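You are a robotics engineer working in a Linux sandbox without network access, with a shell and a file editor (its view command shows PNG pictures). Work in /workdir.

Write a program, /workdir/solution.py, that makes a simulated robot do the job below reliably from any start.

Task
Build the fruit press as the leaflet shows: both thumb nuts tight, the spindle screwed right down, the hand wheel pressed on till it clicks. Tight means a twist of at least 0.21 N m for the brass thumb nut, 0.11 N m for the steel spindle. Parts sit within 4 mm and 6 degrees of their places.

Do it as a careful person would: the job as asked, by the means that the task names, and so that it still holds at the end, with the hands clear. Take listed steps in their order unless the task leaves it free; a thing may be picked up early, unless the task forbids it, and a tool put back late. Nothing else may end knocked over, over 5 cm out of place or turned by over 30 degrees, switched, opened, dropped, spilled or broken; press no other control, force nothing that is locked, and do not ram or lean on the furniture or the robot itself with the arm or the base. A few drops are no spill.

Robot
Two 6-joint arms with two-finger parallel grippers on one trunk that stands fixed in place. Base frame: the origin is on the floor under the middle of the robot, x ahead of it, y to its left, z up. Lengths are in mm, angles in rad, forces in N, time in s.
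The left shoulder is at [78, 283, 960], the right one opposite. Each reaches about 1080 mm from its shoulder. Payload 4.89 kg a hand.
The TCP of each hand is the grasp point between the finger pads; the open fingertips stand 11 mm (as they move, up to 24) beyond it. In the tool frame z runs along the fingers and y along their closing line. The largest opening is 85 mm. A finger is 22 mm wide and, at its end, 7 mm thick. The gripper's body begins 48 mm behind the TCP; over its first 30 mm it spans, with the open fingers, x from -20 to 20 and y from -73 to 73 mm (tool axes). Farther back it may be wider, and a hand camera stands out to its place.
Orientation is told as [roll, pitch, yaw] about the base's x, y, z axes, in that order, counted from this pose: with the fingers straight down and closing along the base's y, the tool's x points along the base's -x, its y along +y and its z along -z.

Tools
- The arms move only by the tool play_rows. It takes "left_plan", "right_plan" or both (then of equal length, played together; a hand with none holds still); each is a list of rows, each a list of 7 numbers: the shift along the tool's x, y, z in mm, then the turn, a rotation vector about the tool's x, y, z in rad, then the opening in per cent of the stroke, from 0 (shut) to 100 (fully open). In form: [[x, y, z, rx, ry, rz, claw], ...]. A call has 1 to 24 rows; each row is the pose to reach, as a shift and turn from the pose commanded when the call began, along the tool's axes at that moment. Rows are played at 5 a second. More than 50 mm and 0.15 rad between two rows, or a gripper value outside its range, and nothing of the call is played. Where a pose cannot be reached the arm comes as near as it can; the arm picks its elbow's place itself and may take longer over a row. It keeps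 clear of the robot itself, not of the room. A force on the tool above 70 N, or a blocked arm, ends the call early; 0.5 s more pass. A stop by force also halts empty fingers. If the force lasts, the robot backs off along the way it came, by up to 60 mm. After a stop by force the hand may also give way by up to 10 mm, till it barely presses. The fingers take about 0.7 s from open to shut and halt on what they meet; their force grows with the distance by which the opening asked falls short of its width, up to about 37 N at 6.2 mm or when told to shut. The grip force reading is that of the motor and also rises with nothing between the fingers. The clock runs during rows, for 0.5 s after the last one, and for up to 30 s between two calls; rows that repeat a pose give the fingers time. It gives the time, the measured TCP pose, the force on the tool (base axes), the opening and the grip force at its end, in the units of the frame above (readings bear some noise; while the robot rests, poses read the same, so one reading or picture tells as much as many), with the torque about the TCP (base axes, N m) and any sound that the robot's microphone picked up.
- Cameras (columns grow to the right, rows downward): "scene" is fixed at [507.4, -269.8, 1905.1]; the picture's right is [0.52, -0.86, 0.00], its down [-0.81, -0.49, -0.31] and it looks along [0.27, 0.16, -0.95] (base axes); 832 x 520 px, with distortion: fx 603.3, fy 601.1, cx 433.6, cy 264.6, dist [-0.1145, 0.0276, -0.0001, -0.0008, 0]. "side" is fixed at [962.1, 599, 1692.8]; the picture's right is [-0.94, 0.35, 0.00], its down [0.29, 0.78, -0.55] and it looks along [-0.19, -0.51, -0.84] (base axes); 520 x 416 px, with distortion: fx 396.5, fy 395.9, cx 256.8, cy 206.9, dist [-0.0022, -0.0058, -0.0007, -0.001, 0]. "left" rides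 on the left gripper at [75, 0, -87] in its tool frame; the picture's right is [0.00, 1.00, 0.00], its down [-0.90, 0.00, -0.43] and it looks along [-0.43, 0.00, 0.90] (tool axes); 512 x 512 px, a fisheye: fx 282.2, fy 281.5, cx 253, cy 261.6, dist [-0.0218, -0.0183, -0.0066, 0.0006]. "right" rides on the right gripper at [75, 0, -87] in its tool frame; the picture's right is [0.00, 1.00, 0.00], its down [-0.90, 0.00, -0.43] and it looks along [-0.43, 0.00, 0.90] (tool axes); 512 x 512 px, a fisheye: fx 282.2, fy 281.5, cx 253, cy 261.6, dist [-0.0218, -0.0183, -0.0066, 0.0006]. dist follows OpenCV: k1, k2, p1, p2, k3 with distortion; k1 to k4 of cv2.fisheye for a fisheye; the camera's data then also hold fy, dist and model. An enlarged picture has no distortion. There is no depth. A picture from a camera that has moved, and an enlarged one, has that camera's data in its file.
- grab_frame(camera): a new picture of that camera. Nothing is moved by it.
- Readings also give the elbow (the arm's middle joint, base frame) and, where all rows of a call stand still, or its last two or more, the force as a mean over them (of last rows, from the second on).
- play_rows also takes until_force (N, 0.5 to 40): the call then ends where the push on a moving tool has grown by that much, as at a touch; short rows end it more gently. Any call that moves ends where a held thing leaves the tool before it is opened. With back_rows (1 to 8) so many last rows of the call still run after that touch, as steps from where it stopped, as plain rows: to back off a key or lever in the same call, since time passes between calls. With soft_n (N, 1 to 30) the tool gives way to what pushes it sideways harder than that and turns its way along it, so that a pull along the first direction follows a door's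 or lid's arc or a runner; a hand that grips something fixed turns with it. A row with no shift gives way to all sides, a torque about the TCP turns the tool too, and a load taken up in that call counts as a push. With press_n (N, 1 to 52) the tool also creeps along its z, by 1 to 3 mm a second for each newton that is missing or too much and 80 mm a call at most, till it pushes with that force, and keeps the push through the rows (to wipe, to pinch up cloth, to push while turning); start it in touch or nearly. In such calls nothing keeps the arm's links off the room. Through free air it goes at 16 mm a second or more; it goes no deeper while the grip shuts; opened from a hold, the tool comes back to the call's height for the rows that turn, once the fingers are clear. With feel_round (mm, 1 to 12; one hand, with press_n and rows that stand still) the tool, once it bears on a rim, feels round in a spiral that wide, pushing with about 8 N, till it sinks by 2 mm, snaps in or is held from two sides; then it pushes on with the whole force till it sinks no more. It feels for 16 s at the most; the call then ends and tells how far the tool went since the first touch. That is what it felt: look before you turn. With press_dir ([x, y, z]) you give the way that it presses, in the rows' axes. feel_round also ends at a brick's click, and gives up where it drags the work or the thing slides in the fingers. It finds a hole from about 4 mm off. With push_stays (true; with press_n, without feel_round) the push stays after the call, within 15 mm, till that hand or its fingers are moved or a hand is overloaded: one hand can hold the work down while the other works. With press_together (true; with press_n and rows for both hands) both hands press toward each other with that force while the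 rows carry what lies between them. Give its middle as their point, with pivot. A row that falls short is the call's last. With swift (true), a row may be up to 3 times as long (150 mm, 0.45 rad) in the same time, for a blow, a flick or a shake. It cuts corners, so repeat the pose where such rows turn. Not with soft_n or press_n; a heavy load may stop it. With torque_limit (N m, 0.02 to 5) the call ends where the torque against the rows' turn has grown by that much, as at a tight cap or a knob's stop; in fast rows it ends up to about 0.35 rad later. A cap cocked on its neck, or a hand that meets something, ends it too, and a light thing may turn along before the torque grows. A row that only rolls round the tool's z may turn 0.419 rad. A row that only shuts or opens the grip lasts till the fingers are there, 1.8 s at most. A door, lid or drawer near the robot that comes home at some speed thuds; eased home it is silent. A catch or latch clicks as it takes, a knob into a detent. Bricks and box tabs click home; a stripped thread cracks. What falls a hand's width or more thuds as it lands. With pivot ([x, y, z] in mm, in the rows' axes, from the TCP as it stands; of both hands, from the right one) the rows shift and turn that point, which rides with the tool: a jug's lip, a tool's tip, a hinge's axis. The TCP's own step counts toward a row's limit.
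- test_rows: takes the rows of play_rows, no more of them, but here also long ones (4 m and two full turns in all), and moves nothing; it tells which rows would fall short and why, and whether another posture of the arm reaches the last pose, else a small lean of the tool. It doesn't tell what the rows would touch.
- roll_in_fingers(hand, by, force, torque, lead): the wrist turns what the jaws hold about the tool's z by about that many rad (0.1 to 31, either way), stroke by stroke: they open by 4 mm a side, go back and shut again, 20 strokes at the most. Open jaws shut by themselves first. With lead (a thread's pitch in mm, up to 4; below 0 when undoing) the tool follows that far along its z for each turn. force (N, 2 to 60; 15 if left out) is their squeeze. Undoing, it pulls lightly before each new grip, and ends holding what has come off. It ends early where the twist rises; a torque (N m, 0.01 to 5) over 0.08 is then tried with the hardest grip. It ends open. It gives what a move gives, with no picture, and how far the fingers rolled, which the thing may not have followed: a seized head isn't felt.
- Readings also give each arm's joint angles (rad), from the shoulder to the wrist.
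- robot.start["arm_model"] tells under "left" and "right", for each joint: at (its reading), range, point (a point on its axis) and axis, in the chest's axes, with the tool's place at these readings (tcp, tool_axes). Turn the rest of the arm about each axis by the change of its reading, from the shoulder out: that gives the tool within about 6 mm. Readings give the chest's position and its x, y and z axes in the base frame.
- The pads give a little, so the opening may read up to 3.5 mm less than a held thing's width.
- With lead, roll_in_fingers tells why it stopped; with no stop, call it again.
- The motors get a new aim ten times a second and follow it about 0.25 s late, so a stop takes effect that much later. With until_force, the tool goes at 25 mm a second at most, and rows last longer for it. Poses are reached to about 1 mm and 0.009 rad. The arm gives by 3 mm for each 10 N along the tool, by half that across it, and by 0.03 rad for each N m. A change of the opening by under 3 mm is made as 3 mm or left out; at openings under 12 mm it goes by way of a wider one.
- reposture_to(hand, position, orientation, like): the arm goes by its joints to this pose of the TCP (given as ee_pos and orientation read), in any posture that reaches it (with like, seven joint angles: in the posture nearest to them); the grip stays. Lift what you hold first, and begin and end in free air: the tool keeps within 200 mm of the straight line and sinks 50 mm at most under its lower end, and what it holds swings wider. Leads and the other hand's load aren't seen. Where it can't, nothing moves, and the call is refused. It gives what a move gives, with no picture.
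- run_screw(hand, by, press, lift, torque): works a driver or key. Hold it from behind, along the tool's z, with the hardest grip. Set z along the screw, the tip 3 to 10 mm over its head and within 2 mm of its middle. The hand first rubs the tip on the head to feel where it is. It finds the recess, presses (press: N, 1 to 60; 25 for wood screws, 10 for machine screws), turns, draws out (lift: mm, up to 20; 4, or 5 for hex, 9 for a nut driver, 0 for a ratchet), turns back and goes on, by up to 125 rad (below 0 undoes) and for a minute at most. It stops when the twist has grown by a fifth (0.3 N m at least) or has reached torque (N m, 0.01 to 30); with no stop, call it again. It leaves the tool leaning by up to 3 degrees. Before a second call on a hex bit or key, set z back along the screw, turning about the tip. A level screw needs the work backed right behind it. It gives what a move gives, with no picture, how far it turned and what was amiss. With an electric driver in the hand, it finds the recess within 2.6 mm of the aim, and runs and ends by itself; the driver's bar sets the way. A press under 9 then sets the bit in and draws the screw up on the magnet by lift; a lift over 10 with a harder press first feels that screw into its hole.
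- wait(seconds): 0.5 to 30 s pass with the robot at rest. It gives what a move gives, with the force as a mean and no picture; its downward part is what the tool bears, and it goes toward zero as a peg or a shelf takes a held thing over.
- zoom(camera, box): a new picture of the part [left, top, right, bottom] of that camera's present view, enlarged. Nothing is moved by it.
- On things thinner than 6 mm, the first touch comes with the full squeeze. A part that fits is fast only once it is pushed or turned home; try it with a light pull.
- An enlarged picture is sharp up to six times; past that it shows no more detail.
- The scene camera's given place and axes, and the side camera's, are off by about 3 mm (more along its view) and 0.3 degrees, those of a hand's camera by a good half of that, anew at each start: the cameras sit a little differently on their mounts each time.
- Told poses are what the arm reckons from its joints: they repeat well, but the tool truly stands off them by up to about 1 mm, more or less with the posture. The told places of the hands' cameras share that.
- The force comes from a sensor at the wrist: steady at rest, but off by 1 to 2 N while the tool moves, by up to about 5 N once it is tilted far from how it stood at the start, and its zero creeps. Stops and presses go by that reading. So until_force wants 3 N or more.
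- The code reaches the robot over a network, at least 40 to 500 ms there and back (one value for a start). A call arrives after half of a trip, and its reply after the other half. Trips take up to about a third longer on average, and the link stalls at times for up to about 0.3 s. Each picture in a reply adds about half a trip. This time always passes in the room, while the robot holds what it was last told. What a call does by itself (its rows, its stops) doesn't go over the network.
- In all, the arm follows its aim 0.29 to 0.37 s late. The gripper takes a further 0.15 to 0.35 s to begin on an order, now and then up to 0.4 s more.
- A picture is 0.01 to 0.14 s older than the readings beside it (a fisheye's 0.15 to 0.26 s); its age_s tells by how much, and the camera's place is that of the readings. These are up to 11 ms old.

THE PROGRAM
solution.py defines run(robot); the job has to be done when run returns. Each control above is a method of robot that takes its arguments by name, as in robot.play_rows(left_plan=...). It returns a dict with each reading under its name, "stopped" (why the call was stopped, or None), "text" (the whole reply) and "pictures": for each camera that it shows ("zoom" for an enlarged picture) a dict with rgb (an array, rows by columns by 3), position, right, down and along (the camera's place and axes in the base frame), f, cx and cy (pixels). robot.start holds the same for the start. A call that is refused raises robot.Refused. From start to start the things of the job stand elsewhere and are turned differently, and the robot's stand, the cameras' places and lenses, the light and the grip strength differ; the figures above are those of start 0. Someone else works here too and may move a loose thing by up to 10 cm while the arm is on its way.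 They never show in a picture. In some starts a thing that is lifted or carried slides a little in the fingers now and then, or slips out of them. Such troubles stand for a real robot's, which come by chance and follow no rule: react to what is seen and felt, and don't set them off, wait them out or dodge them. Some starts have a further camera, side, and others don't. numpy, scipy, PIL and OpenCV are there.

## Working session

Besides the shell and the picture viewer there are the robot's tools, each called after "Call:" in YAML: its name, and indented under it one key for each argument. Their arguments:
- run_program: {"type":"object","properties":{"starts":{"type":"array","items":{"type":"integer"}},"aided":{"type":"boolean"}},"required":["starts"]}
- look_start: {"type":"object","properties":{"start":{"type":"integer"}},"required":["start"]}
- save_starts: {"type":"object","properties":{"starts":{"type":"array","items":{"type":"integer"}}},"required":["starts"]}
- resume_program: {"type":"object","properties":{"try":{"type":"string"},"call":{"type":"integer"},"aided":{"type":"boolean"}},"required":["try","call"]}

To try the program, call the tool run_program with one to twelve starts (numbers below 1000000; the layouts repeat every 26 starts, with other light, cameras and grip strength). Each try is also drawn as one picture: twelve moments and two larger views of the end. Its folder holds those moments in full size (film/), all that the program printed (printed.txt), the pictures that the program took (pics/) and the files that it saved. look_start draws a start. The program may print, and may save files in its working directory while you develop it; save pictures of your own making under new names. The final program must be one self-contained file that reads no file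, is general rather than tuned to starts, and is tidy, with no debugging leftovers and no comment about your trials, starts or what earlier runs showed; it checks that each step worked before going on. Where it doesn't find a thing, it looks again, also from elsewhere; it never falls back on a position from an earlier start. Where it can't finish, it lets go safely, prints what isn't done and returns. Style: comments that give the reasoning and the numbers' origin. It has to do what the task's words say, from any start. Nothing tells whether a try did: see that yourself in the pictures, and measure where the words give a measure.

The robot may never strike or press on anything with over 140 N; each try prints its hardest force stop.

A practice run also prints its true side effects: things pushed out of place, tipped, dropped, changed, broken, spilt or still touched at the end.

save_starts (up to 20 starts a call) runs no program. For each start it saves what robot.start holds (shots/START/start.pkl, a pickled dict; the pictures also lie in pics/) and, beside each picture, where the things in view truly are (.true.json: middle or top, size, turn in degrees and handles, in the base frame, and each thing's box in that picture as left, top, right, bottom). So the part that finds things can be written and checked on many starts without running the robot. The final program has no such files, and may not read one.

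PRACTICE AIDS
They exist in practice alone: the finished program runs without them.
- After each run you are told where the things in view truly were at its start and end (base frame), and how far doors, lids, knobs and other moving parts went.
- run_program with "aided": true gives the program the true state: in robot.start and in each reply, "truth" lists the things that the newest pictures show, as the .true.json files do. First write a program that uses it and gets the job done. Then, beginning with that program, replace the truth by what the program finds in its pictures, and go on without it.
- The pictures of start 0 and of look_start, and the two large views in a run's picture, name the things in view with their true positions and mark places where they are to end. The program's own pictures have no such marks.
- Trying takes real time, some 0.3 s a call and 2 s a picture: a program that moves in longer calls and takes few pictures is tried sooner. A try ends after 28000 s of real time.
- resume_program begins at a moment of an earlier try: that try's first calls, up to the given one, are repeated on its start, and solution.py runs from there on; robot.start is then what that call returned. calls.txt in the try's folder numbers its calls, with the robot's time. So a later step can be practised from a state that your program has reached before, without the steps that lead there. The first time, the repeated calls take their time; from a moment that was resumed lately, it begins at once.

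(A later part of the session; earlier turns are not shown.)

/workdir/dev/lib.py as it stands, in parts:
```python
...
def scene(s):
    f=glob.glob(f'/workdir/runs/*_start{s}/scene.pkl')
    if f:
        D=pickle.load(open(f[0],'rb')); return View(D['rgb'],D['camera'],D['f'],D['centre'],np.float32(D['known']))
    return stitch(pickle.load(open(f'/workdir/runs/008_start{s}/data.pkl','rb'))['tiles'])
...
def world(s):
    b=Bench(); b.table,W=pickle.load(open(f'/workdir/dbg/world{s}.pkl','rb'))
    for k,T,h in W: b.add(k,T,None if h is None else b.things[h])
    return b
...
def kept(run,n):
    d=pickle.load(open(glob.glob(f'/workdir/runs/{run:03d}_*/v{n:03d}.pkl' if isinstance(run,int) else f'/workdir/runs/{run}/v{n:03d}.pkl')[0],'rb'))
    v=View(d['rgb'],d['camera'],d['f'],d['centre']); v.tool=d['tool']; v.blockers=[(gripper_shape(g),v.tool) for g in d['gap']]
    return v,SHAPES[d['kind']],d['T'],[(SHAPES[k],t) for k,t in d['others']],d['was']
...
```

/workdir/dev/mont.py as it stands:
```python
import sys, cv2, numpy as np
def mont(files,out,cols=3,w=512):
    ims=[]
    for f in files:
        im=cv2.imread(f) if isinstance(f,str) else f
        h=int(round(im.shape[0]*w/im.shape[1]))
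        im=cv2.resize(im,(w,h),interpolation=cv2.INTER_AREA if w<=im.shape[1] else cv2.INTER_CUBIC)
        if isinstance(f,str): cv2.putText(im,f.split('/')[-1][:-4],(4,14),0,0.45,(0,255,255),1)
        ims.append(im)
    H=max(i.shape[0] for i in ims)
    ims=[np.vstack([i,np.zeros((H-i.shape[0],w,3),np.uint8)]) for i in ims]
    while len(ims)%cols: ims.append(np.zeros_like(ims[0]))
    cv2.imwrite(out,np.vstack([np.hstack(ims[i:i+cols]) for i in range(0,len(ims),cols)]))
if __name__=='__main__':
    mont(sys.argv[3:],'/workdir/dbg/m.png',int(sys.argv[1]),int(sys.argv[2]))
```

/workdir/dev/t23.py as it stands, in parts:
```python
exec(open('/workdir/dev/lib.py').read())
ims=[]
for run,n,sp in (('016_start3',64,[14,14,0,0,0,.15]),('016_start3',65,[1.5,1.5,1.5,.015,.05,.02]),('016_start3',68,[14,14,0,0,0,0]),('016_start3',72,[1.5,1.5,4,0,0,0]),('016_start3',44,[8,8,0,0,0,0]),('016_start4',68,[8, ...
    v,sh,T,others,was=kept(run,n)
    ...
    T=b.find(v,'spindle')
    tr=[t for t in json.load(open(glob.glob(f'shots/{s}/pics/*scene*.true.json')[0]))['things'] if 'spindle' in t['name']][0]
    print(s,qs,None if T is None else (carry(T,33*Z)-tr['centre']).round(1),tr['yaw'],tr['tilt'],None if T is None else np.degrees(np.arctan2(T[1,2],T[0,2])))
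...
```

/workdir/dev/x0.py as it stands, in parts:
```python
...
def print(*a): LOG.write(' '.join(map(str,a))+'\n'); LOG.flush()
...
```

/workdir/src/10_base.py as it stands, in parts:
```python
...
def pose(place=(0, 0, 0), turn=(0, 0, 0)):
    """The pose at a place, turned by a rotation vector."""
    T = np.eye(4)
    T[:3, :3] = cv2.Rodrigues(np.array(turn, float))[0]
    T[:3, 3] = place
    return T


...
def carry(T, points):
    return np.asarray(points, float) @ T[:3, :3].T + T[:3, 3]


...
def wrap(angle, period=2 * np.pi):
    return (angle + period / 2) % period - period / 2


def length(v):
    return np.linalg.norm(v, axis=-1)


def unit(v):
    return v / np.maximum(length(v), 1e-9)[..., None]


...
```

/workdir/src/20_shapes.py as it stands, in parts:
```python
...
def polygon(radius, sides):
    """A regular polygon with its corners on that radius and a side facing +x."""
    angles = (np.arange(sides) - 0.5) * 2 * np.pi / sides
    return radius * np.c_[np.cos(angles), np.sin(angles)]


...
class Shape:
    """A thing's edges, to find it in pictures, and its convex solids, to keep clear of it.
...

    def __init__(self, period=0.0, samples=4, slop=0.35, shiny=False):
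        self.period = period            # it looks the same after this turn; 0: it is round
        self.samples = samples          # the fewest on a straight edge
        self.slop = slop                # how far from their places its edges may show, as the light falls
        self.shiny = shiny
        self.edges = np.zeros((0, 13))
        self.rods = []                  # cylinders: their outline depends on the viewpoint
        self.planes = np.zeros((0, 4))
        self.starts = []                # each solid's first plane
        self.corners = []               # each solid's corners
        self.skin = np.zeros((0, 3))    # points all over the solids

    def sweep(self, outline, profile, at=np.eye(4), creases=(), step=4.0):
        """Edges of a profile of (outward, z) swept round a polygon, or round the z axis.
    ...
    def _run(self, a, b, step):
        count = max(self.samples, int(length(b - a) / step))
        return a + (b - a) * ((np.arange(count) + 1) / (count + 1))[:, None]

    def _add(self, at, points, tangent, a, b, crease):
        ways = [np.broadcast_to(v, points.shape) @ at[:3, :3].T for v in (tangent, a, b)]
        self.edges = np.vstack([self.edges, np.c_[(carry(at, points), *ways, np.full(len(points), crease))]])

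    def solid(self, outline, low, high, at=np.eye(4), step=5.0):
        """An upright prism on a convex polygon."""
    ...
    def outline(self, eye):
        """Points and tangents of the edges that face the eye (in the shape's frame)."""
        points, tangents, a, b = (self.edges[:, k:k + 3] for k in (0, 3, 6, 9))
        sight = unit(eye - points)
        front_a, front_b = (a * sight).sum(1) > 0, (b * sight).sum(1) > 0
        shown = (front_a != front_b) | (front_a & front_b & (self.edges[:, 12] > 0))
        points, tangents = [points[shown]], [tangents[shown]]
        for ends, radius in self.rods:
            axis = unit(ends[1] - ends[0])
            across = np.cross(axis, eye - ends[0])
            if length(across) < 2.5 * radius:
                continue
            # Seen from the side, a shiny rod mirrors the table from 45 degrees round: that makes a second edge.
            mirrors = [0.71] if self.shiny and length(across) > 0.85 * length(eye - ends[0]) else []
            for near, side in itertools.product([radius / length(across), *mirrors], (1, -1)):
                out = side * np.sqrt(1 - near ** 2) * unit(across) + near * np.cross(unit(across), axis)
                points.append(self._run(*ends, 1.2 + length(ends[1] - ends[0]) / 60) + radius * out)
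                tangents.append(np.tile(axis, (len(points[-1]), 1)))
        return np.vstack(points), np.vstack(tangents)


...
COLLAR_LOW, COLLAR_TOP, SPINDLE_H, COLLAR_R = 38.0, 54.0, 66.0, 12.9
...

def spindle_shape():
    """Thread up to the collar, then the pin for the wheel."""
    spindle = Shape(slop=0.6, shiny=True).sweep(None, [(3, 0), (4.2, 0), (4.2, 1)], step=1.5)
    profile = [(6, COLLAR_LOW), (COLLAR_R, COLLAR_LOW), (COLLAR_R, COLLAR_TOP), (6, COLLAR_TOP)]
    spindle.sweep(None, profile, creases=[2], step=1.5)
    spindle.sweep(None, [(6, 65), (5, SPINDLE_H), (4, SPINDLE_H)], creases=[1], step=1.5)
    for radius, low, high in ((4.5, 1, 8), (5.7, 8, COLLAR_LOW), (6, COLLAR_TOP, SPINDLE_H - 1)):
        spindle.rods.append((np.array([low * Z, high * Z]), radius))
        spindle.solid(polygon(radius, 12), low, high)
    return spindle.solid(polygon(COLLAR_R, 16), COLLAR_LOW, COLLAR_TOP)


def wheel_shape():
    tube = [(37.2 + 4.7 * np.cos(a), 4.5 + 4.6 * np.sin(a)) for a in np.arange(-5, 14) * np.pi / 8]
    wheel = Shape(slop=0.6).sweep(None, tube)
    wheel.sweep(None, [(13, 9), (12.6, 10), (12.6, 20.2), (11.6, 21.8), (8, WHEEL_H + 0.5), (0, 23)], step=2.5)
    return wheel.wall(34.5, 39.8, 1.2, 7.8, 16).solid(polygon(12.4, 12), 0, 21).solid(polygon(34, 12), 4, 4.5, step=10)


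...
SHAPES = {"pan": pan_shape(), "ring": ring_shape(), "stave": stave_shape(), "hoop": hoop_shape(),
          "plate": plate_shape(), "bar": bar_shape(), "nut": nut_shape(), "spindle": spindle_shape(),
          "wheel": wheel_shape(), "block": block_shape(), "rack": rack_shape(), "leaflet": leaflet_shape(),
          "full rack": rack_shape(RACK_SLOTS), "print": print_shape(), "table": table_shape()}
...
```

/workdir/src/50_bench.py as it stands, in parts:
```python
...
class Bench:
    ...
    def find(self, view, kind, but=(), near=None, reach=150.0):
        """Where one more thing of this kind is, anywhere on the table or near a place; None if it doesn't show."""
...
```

View /workdir/dbg/m.png

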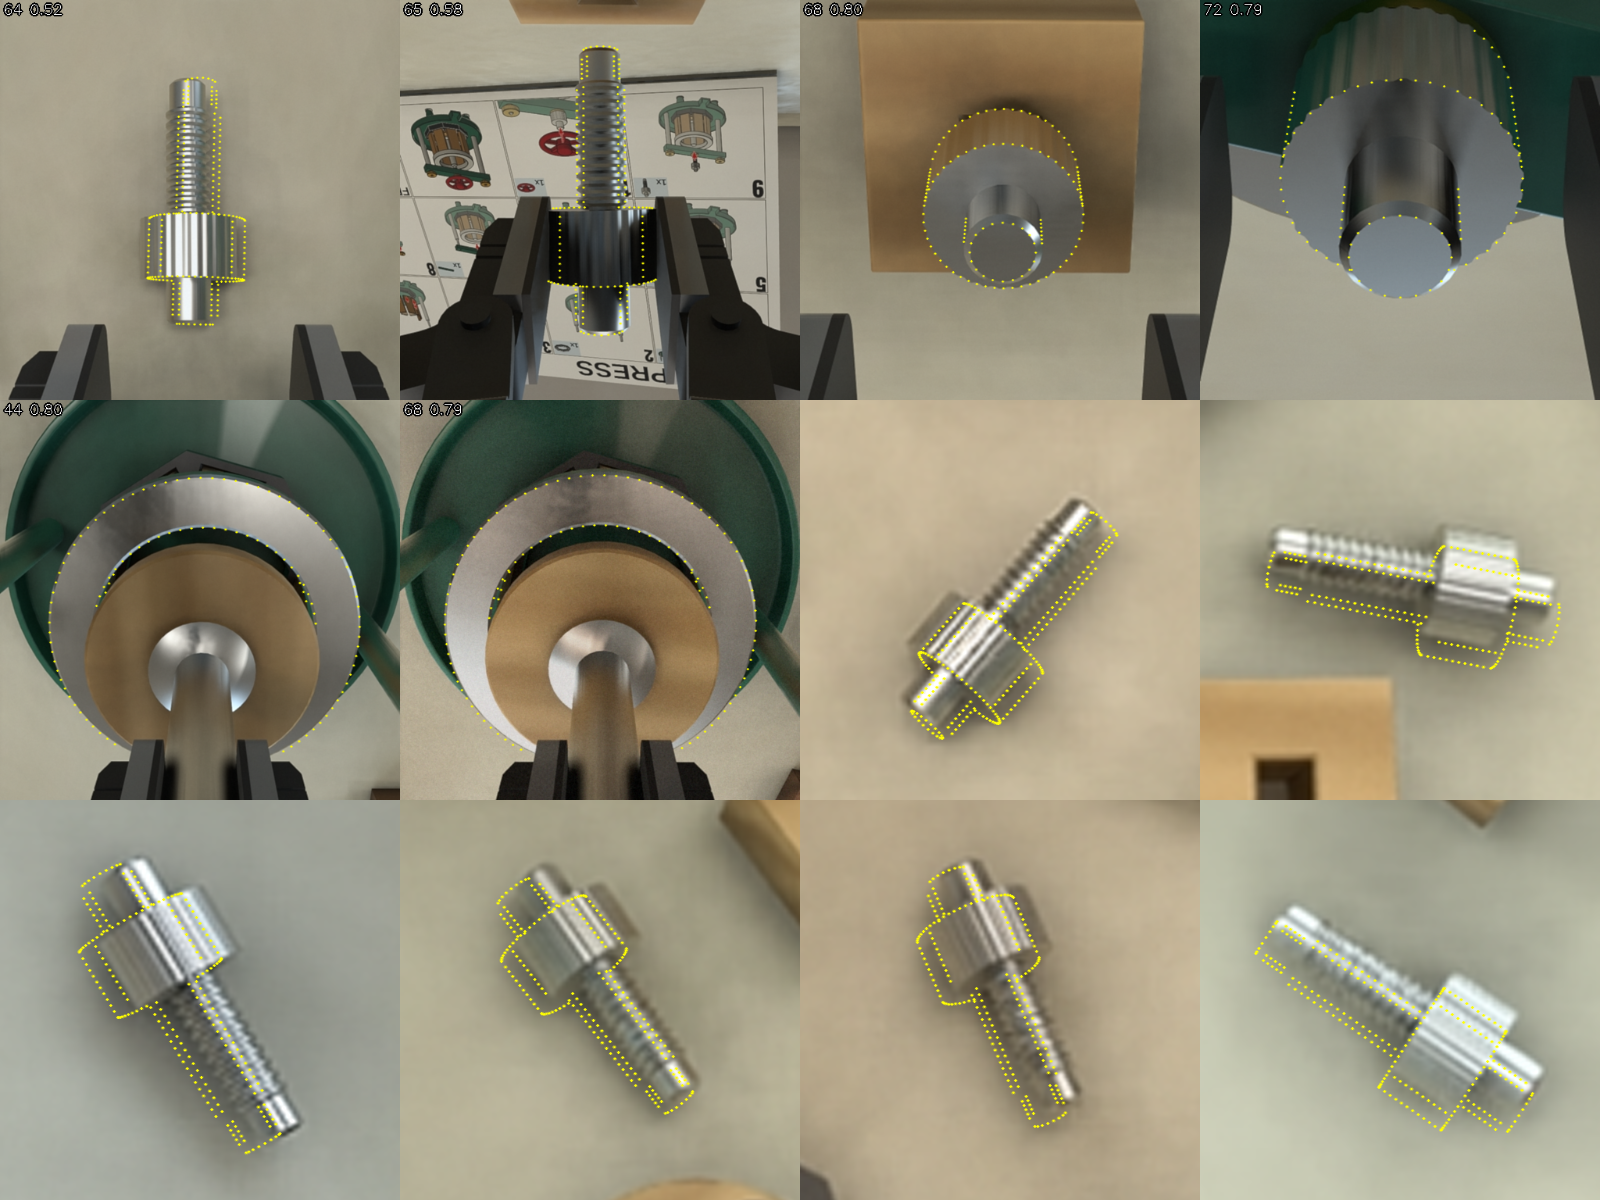

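```bash
cd /workdir && python3 - <<'E'
p='src/20_shapes.py'; s=open(p).read()
s=s.replace("samples=4, slop=0.35, shiny=False):","samples=4, slop=0.35):").replace("        self.shiny = shiny\n","")
a=s.index("            if length(across) < 2.5 * radius:"); b=s.index("        return np.vstack(points), np.vstack(tangents)")
s=s[:a]+'''            if length(across) > 2.5 * radius:
                near = radius / length(across)
                for side in (1, -1):
                    out = side * np.sqrt(1 - near ** 2) * unit(across) + near * np.cross(unit(across), axis)
                    points.append(self._run(*ends, 1.2 + length(ends[1] - ends[0]) / 60) + radius * out)
                    tangents.append(np.tile(axis, (len(points[-1]), 1)))
'''+s[b:]
a=s.index("def spindle_shape"); b=s.index("def wheel_shape")
s=s[:a]+'''def spindle_shape():
    """A plain tip, the thread, the collar, and the pin for the wheel.

    It mirrors the table, which hides much of its outline; the ridges of its thread always show.
    """
    spindle = Shape(slop=0.6).sweep(None, [(3, 0), (4.2, 0), (4.2, 1)], step=1.5)
    for z in np.arange(10, COLLAR_LOW, 3):
        spindle.sweep(None, [(5.2, z - 1.5), (5.7, z), (5.2, z + 1.5)], creases=[1], step=1.5)
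    profile = [(6, COLLAR_LOW), (COLLAR_R, COLLAR_LOW), (COLLAR_R, COLLAR_TOP), (6, COLLAR_TOP)]
    spindle.sweep(None, profile, creases=[2], step=1.5)
    spindle.sweep(None, [(6, 65), (5, SPINDLE_H), (4, SPINDLE_H)], creases=[1], step=1.5)
    for radius, low, high in ((4.5, 1, 8), (6, COLLAR_TOP, SPINDLE_H - 1)):
        spindle.rods.append((np.array([low * Z, high * Z]), radius))
        spindle.solid(polygon(radius, 12), low, high)
    return spindle.solid(polygon(5.7, 12), 8, COLLAR_LOW).solid(polygon(COLLAR_R, 16), COLLAR_LOW, COLLAR_TOP)


'''+s[b:]
open(p,'w').write(s)
E
python3 dev/t23.py; python3 -c "
import cv2; m=cv2.imread('/workdir/dbg/m.png'); cv2.imwrite('/workdir/dbg/m.png',cv2.resize(m,None,fx=.7,fy=.7,interpolation=cv2.INTER_AREA))"
```

```text
64 [ 689.75 -177.24  752.9    13.59   89.25  -13.59] 0.261891523457724
65 [ 723.52 -287.21  787.07   -0.52   -0.06    0.18] 0.5654132774780525
68 [ 724.83 -283.35  746.      0.      0.      0.01] 0.7951707650969182
72 [795.61 -10.49 888.16   0.     0.    14.94] 0.792310488325896
44 [795.59  -9.61 863.     0.     0.    45.31] 0.7958850888435793
68 [ 783.38  -91.01  863.     -0.     -0.   -137.1 ] 0.7939815552833609
3 [0.3241413140776754] [ 357.1 -352.7   -0.1] -111.0 90 -149.38725690356733
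6 [0.2733630165376635] None 168.0 90 None
7 [0.24089866063372514] None -19.0 90 None
8 [0.24596823484489838] None 88.0 90 None
9 [0.24425702868460744] None -121.0 90 None
14 [0.20265711828257427] None -175.0 90 None
15 [0.20300500841422522] None -108.0 90 None
```

View /workdir/dbg/m.png

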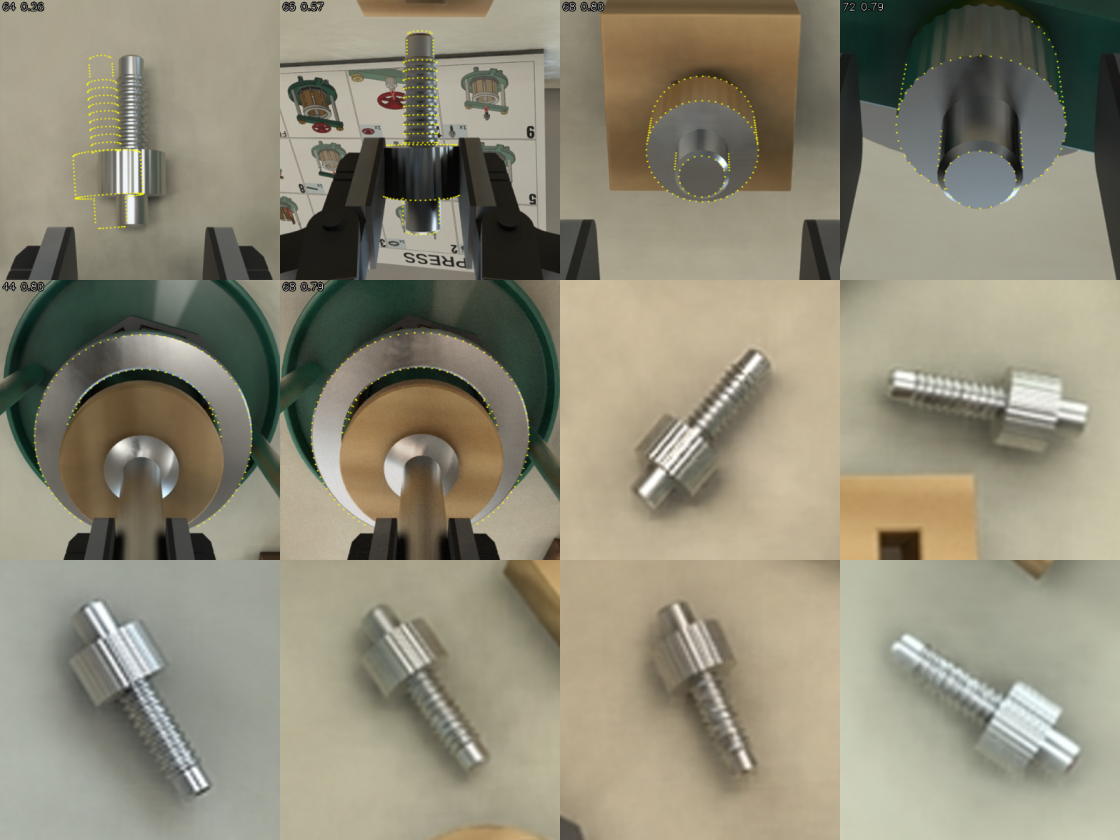

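```bash
cd /workdir && python3 - <<'E'
p='src/20_shapes.py'; s=open(p).read()
a=s.index("def spindle_shape"); b=s.index("def wheel_shape")
s=s[:a]+'''def spindle_shape():
    """A plain tip, the thread, the collar, and the pin for the wheel."""
    spindle = Shape(slop=0.6).sweep(None, [(3, 0), (4.2, 0), (4.2, 1)], step=1.5)
    profile = [(6, COLLAR_LOW), (COLLAR_R, COLLAR_LOW), (COLLAR_R, COLLAR_TOP), (6, COLLAR_TOP)]
    spindle.sweep(None, profile, creases=[2], step=1.5)
    spindle.sweep(None, [(6, 65), (5, SPINDLE_H), (4, SPINDLE_H)], creases=[1], step=1.5)
    for radius, low, high in ((4.5, 1, 8), (5.7, 8, COLLAR_LOW), (6, COLLAR_TOP, SPINDLE_H - 1)):
        spindle.rods.append((np.array([low * Z, high * Z]), radius))
        spindle.solid(polygon(radius, 12), low, high)
    return spindle.solid(polygon(COLLAR_R, 16), COLLAR_LOW, COLLAR_TOP)


'''+s[b:]
open(p,'w').write(s)
E
cat > dev/t24.py <<'E'
exec(open('/workdir/dev/lib.py').read())
def lying(mode):
    sh=spindle_shape()
    at=pose(turn=[0,0,0])
    if mode>=1:   # lengthwise gleams on the upper side (-x is up when lying)
        for r,lo,hi,ys in ((4.5,1,8,(-2,2)),(5.7,8,38,(-2.5,2.5)),(6,54,65,(-3,3)),(12.9,38,54,(-7,-3.5,0,3.5,7))):
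            if mode==2 and r!=12.9: continue
            for y in ys:
                x=-np.sqrt(r*r-y*y)-0.1
                sh._add(np.eye(4),sh._run(np.array([x,y,lo]),np.array([x,y,hi]),1.5),Z,-X,-X,True)
    return sh
V={s:(world(s),scene(s)) for s in (3,6,7,8,9,14,15)}
for mode in (0,1,2):
    SHAPES['spindle']=sh=lying(mode)
    v,_,T,others,was=kept('016_start3',64)
    T,q=fit(v,sh,was,[14,14,0,0,0,.15],pose(carry(was,np.mean(sh.bounds,0))),others); print('mode',mode,'hand',carry(T,46*Z).round(1),np.degrees(np.arctan2(T[1,2],T[0,2])).round(1),round(q,2))
    for s,(b,v) in V.items():
        sp=b.one('spindle'); qs=[]; note=lambda *a: qs.append(a[-1])
        T=b.find(v,'spindle',[sp]); b.find(v,'spindle')
        tr=[t for t in json.load(open(glob.glob(f'shots/{s}/pics/*scene*.true.json')[0]))['things'] if 'spindle' in t['name']][0]
        pt=[t for t in json.load(open(glob.glob(f'shots/{s}/pics/*scene*.true.json')[0]))['things'] if 'nut' in t['name']]
        e=np.mean([n.T[:3,3] for n in b.all('nut')],0)-np.mean([t['centre'] for t in pt],0)
        print('  ',s,np.round(qs,2),None if T is None else ((carry(T,33*Z)-tr['centre']-e)[:2].round(1),np.degrees(wrap(np.arctan2(T[1,2],T[0,2])-np.radians(tr['yaw']+90),np.pi/2)).round(1)))
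E
python3 dev/t24.py
```

```text
mode 0 hand [ 737.5 -180.2  752.9] -22.7 0.45
   3 [0.5  0.34] (array([3.4, 6.5]), np.float64(-1.0))
   6 [0.41 0.37] (array([-0.3, -4.3]), np.float64(-1.0))
   7 [0.55 0.14] (array([0.3, 2.9]), np.float64(0.2))
   8 [0.62 0.12] (array([1.2, 3.8]), np.float64(1.4))
   9 [0.46 0.18] (array([1.2, 0.4]), np.float64(-1.4))
   14 [0.6  0.35] (array([-2.8, -1.7]), np.float64(0.9))
   15 [0.48 0.12] (array([6.4, 4.1]), np.float64(2.5))
mode 1 hand [ 736.8 -182.1  752.9] -20.4 0.6
   3 [0.44 0.3 ] (array([1.4, 2.1]), np.float64(0.1))
   6 [0.45 0.28] (array([ 6.9, -3.2]), np.float64(0.9))
   7 [0.56 0.16] (array([1.7, 2.4]), np.float64(-0.9))
   8 [0.47 0.16] (array([1.1, 2.6]), np.float64(1.4))
   9 [0.38 0.28] (array([-0. , -4.3]), np.float64(0.5))
   14 [0.5 0.2] (array([-1.9, -1.6]), np.float64(0.1))
   15 [0.46 0.22] (array([5.7, 0. ]), np.float64(0.7))
mode 2 hand [ 738.1 -178.7  752.9] -20.8 0.56
   3 [0.47 0.4 ] (array([3.5, 6.6]), np.float64(-0.7))
   6 [0.38 0.26] (array([ 0.7, -3.4]), np.float64(-1.1))
   7 [0.45 0.14] (array([-0.6,  3.3]), np.float64(2.2))
   8 [0.46 0.17] (array([1.1, 2.4]), np.float64(4.4))
   9 [0.41 0.24] (array([2.4, 0.1]), np.float64(0.2))
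   14 [0.5  0.15] (array([-3. , -1.7]), np.float64(0.6))
   15 [0.45 0.17] (array([6.3, 3.9]), np.float64(2.3))
```

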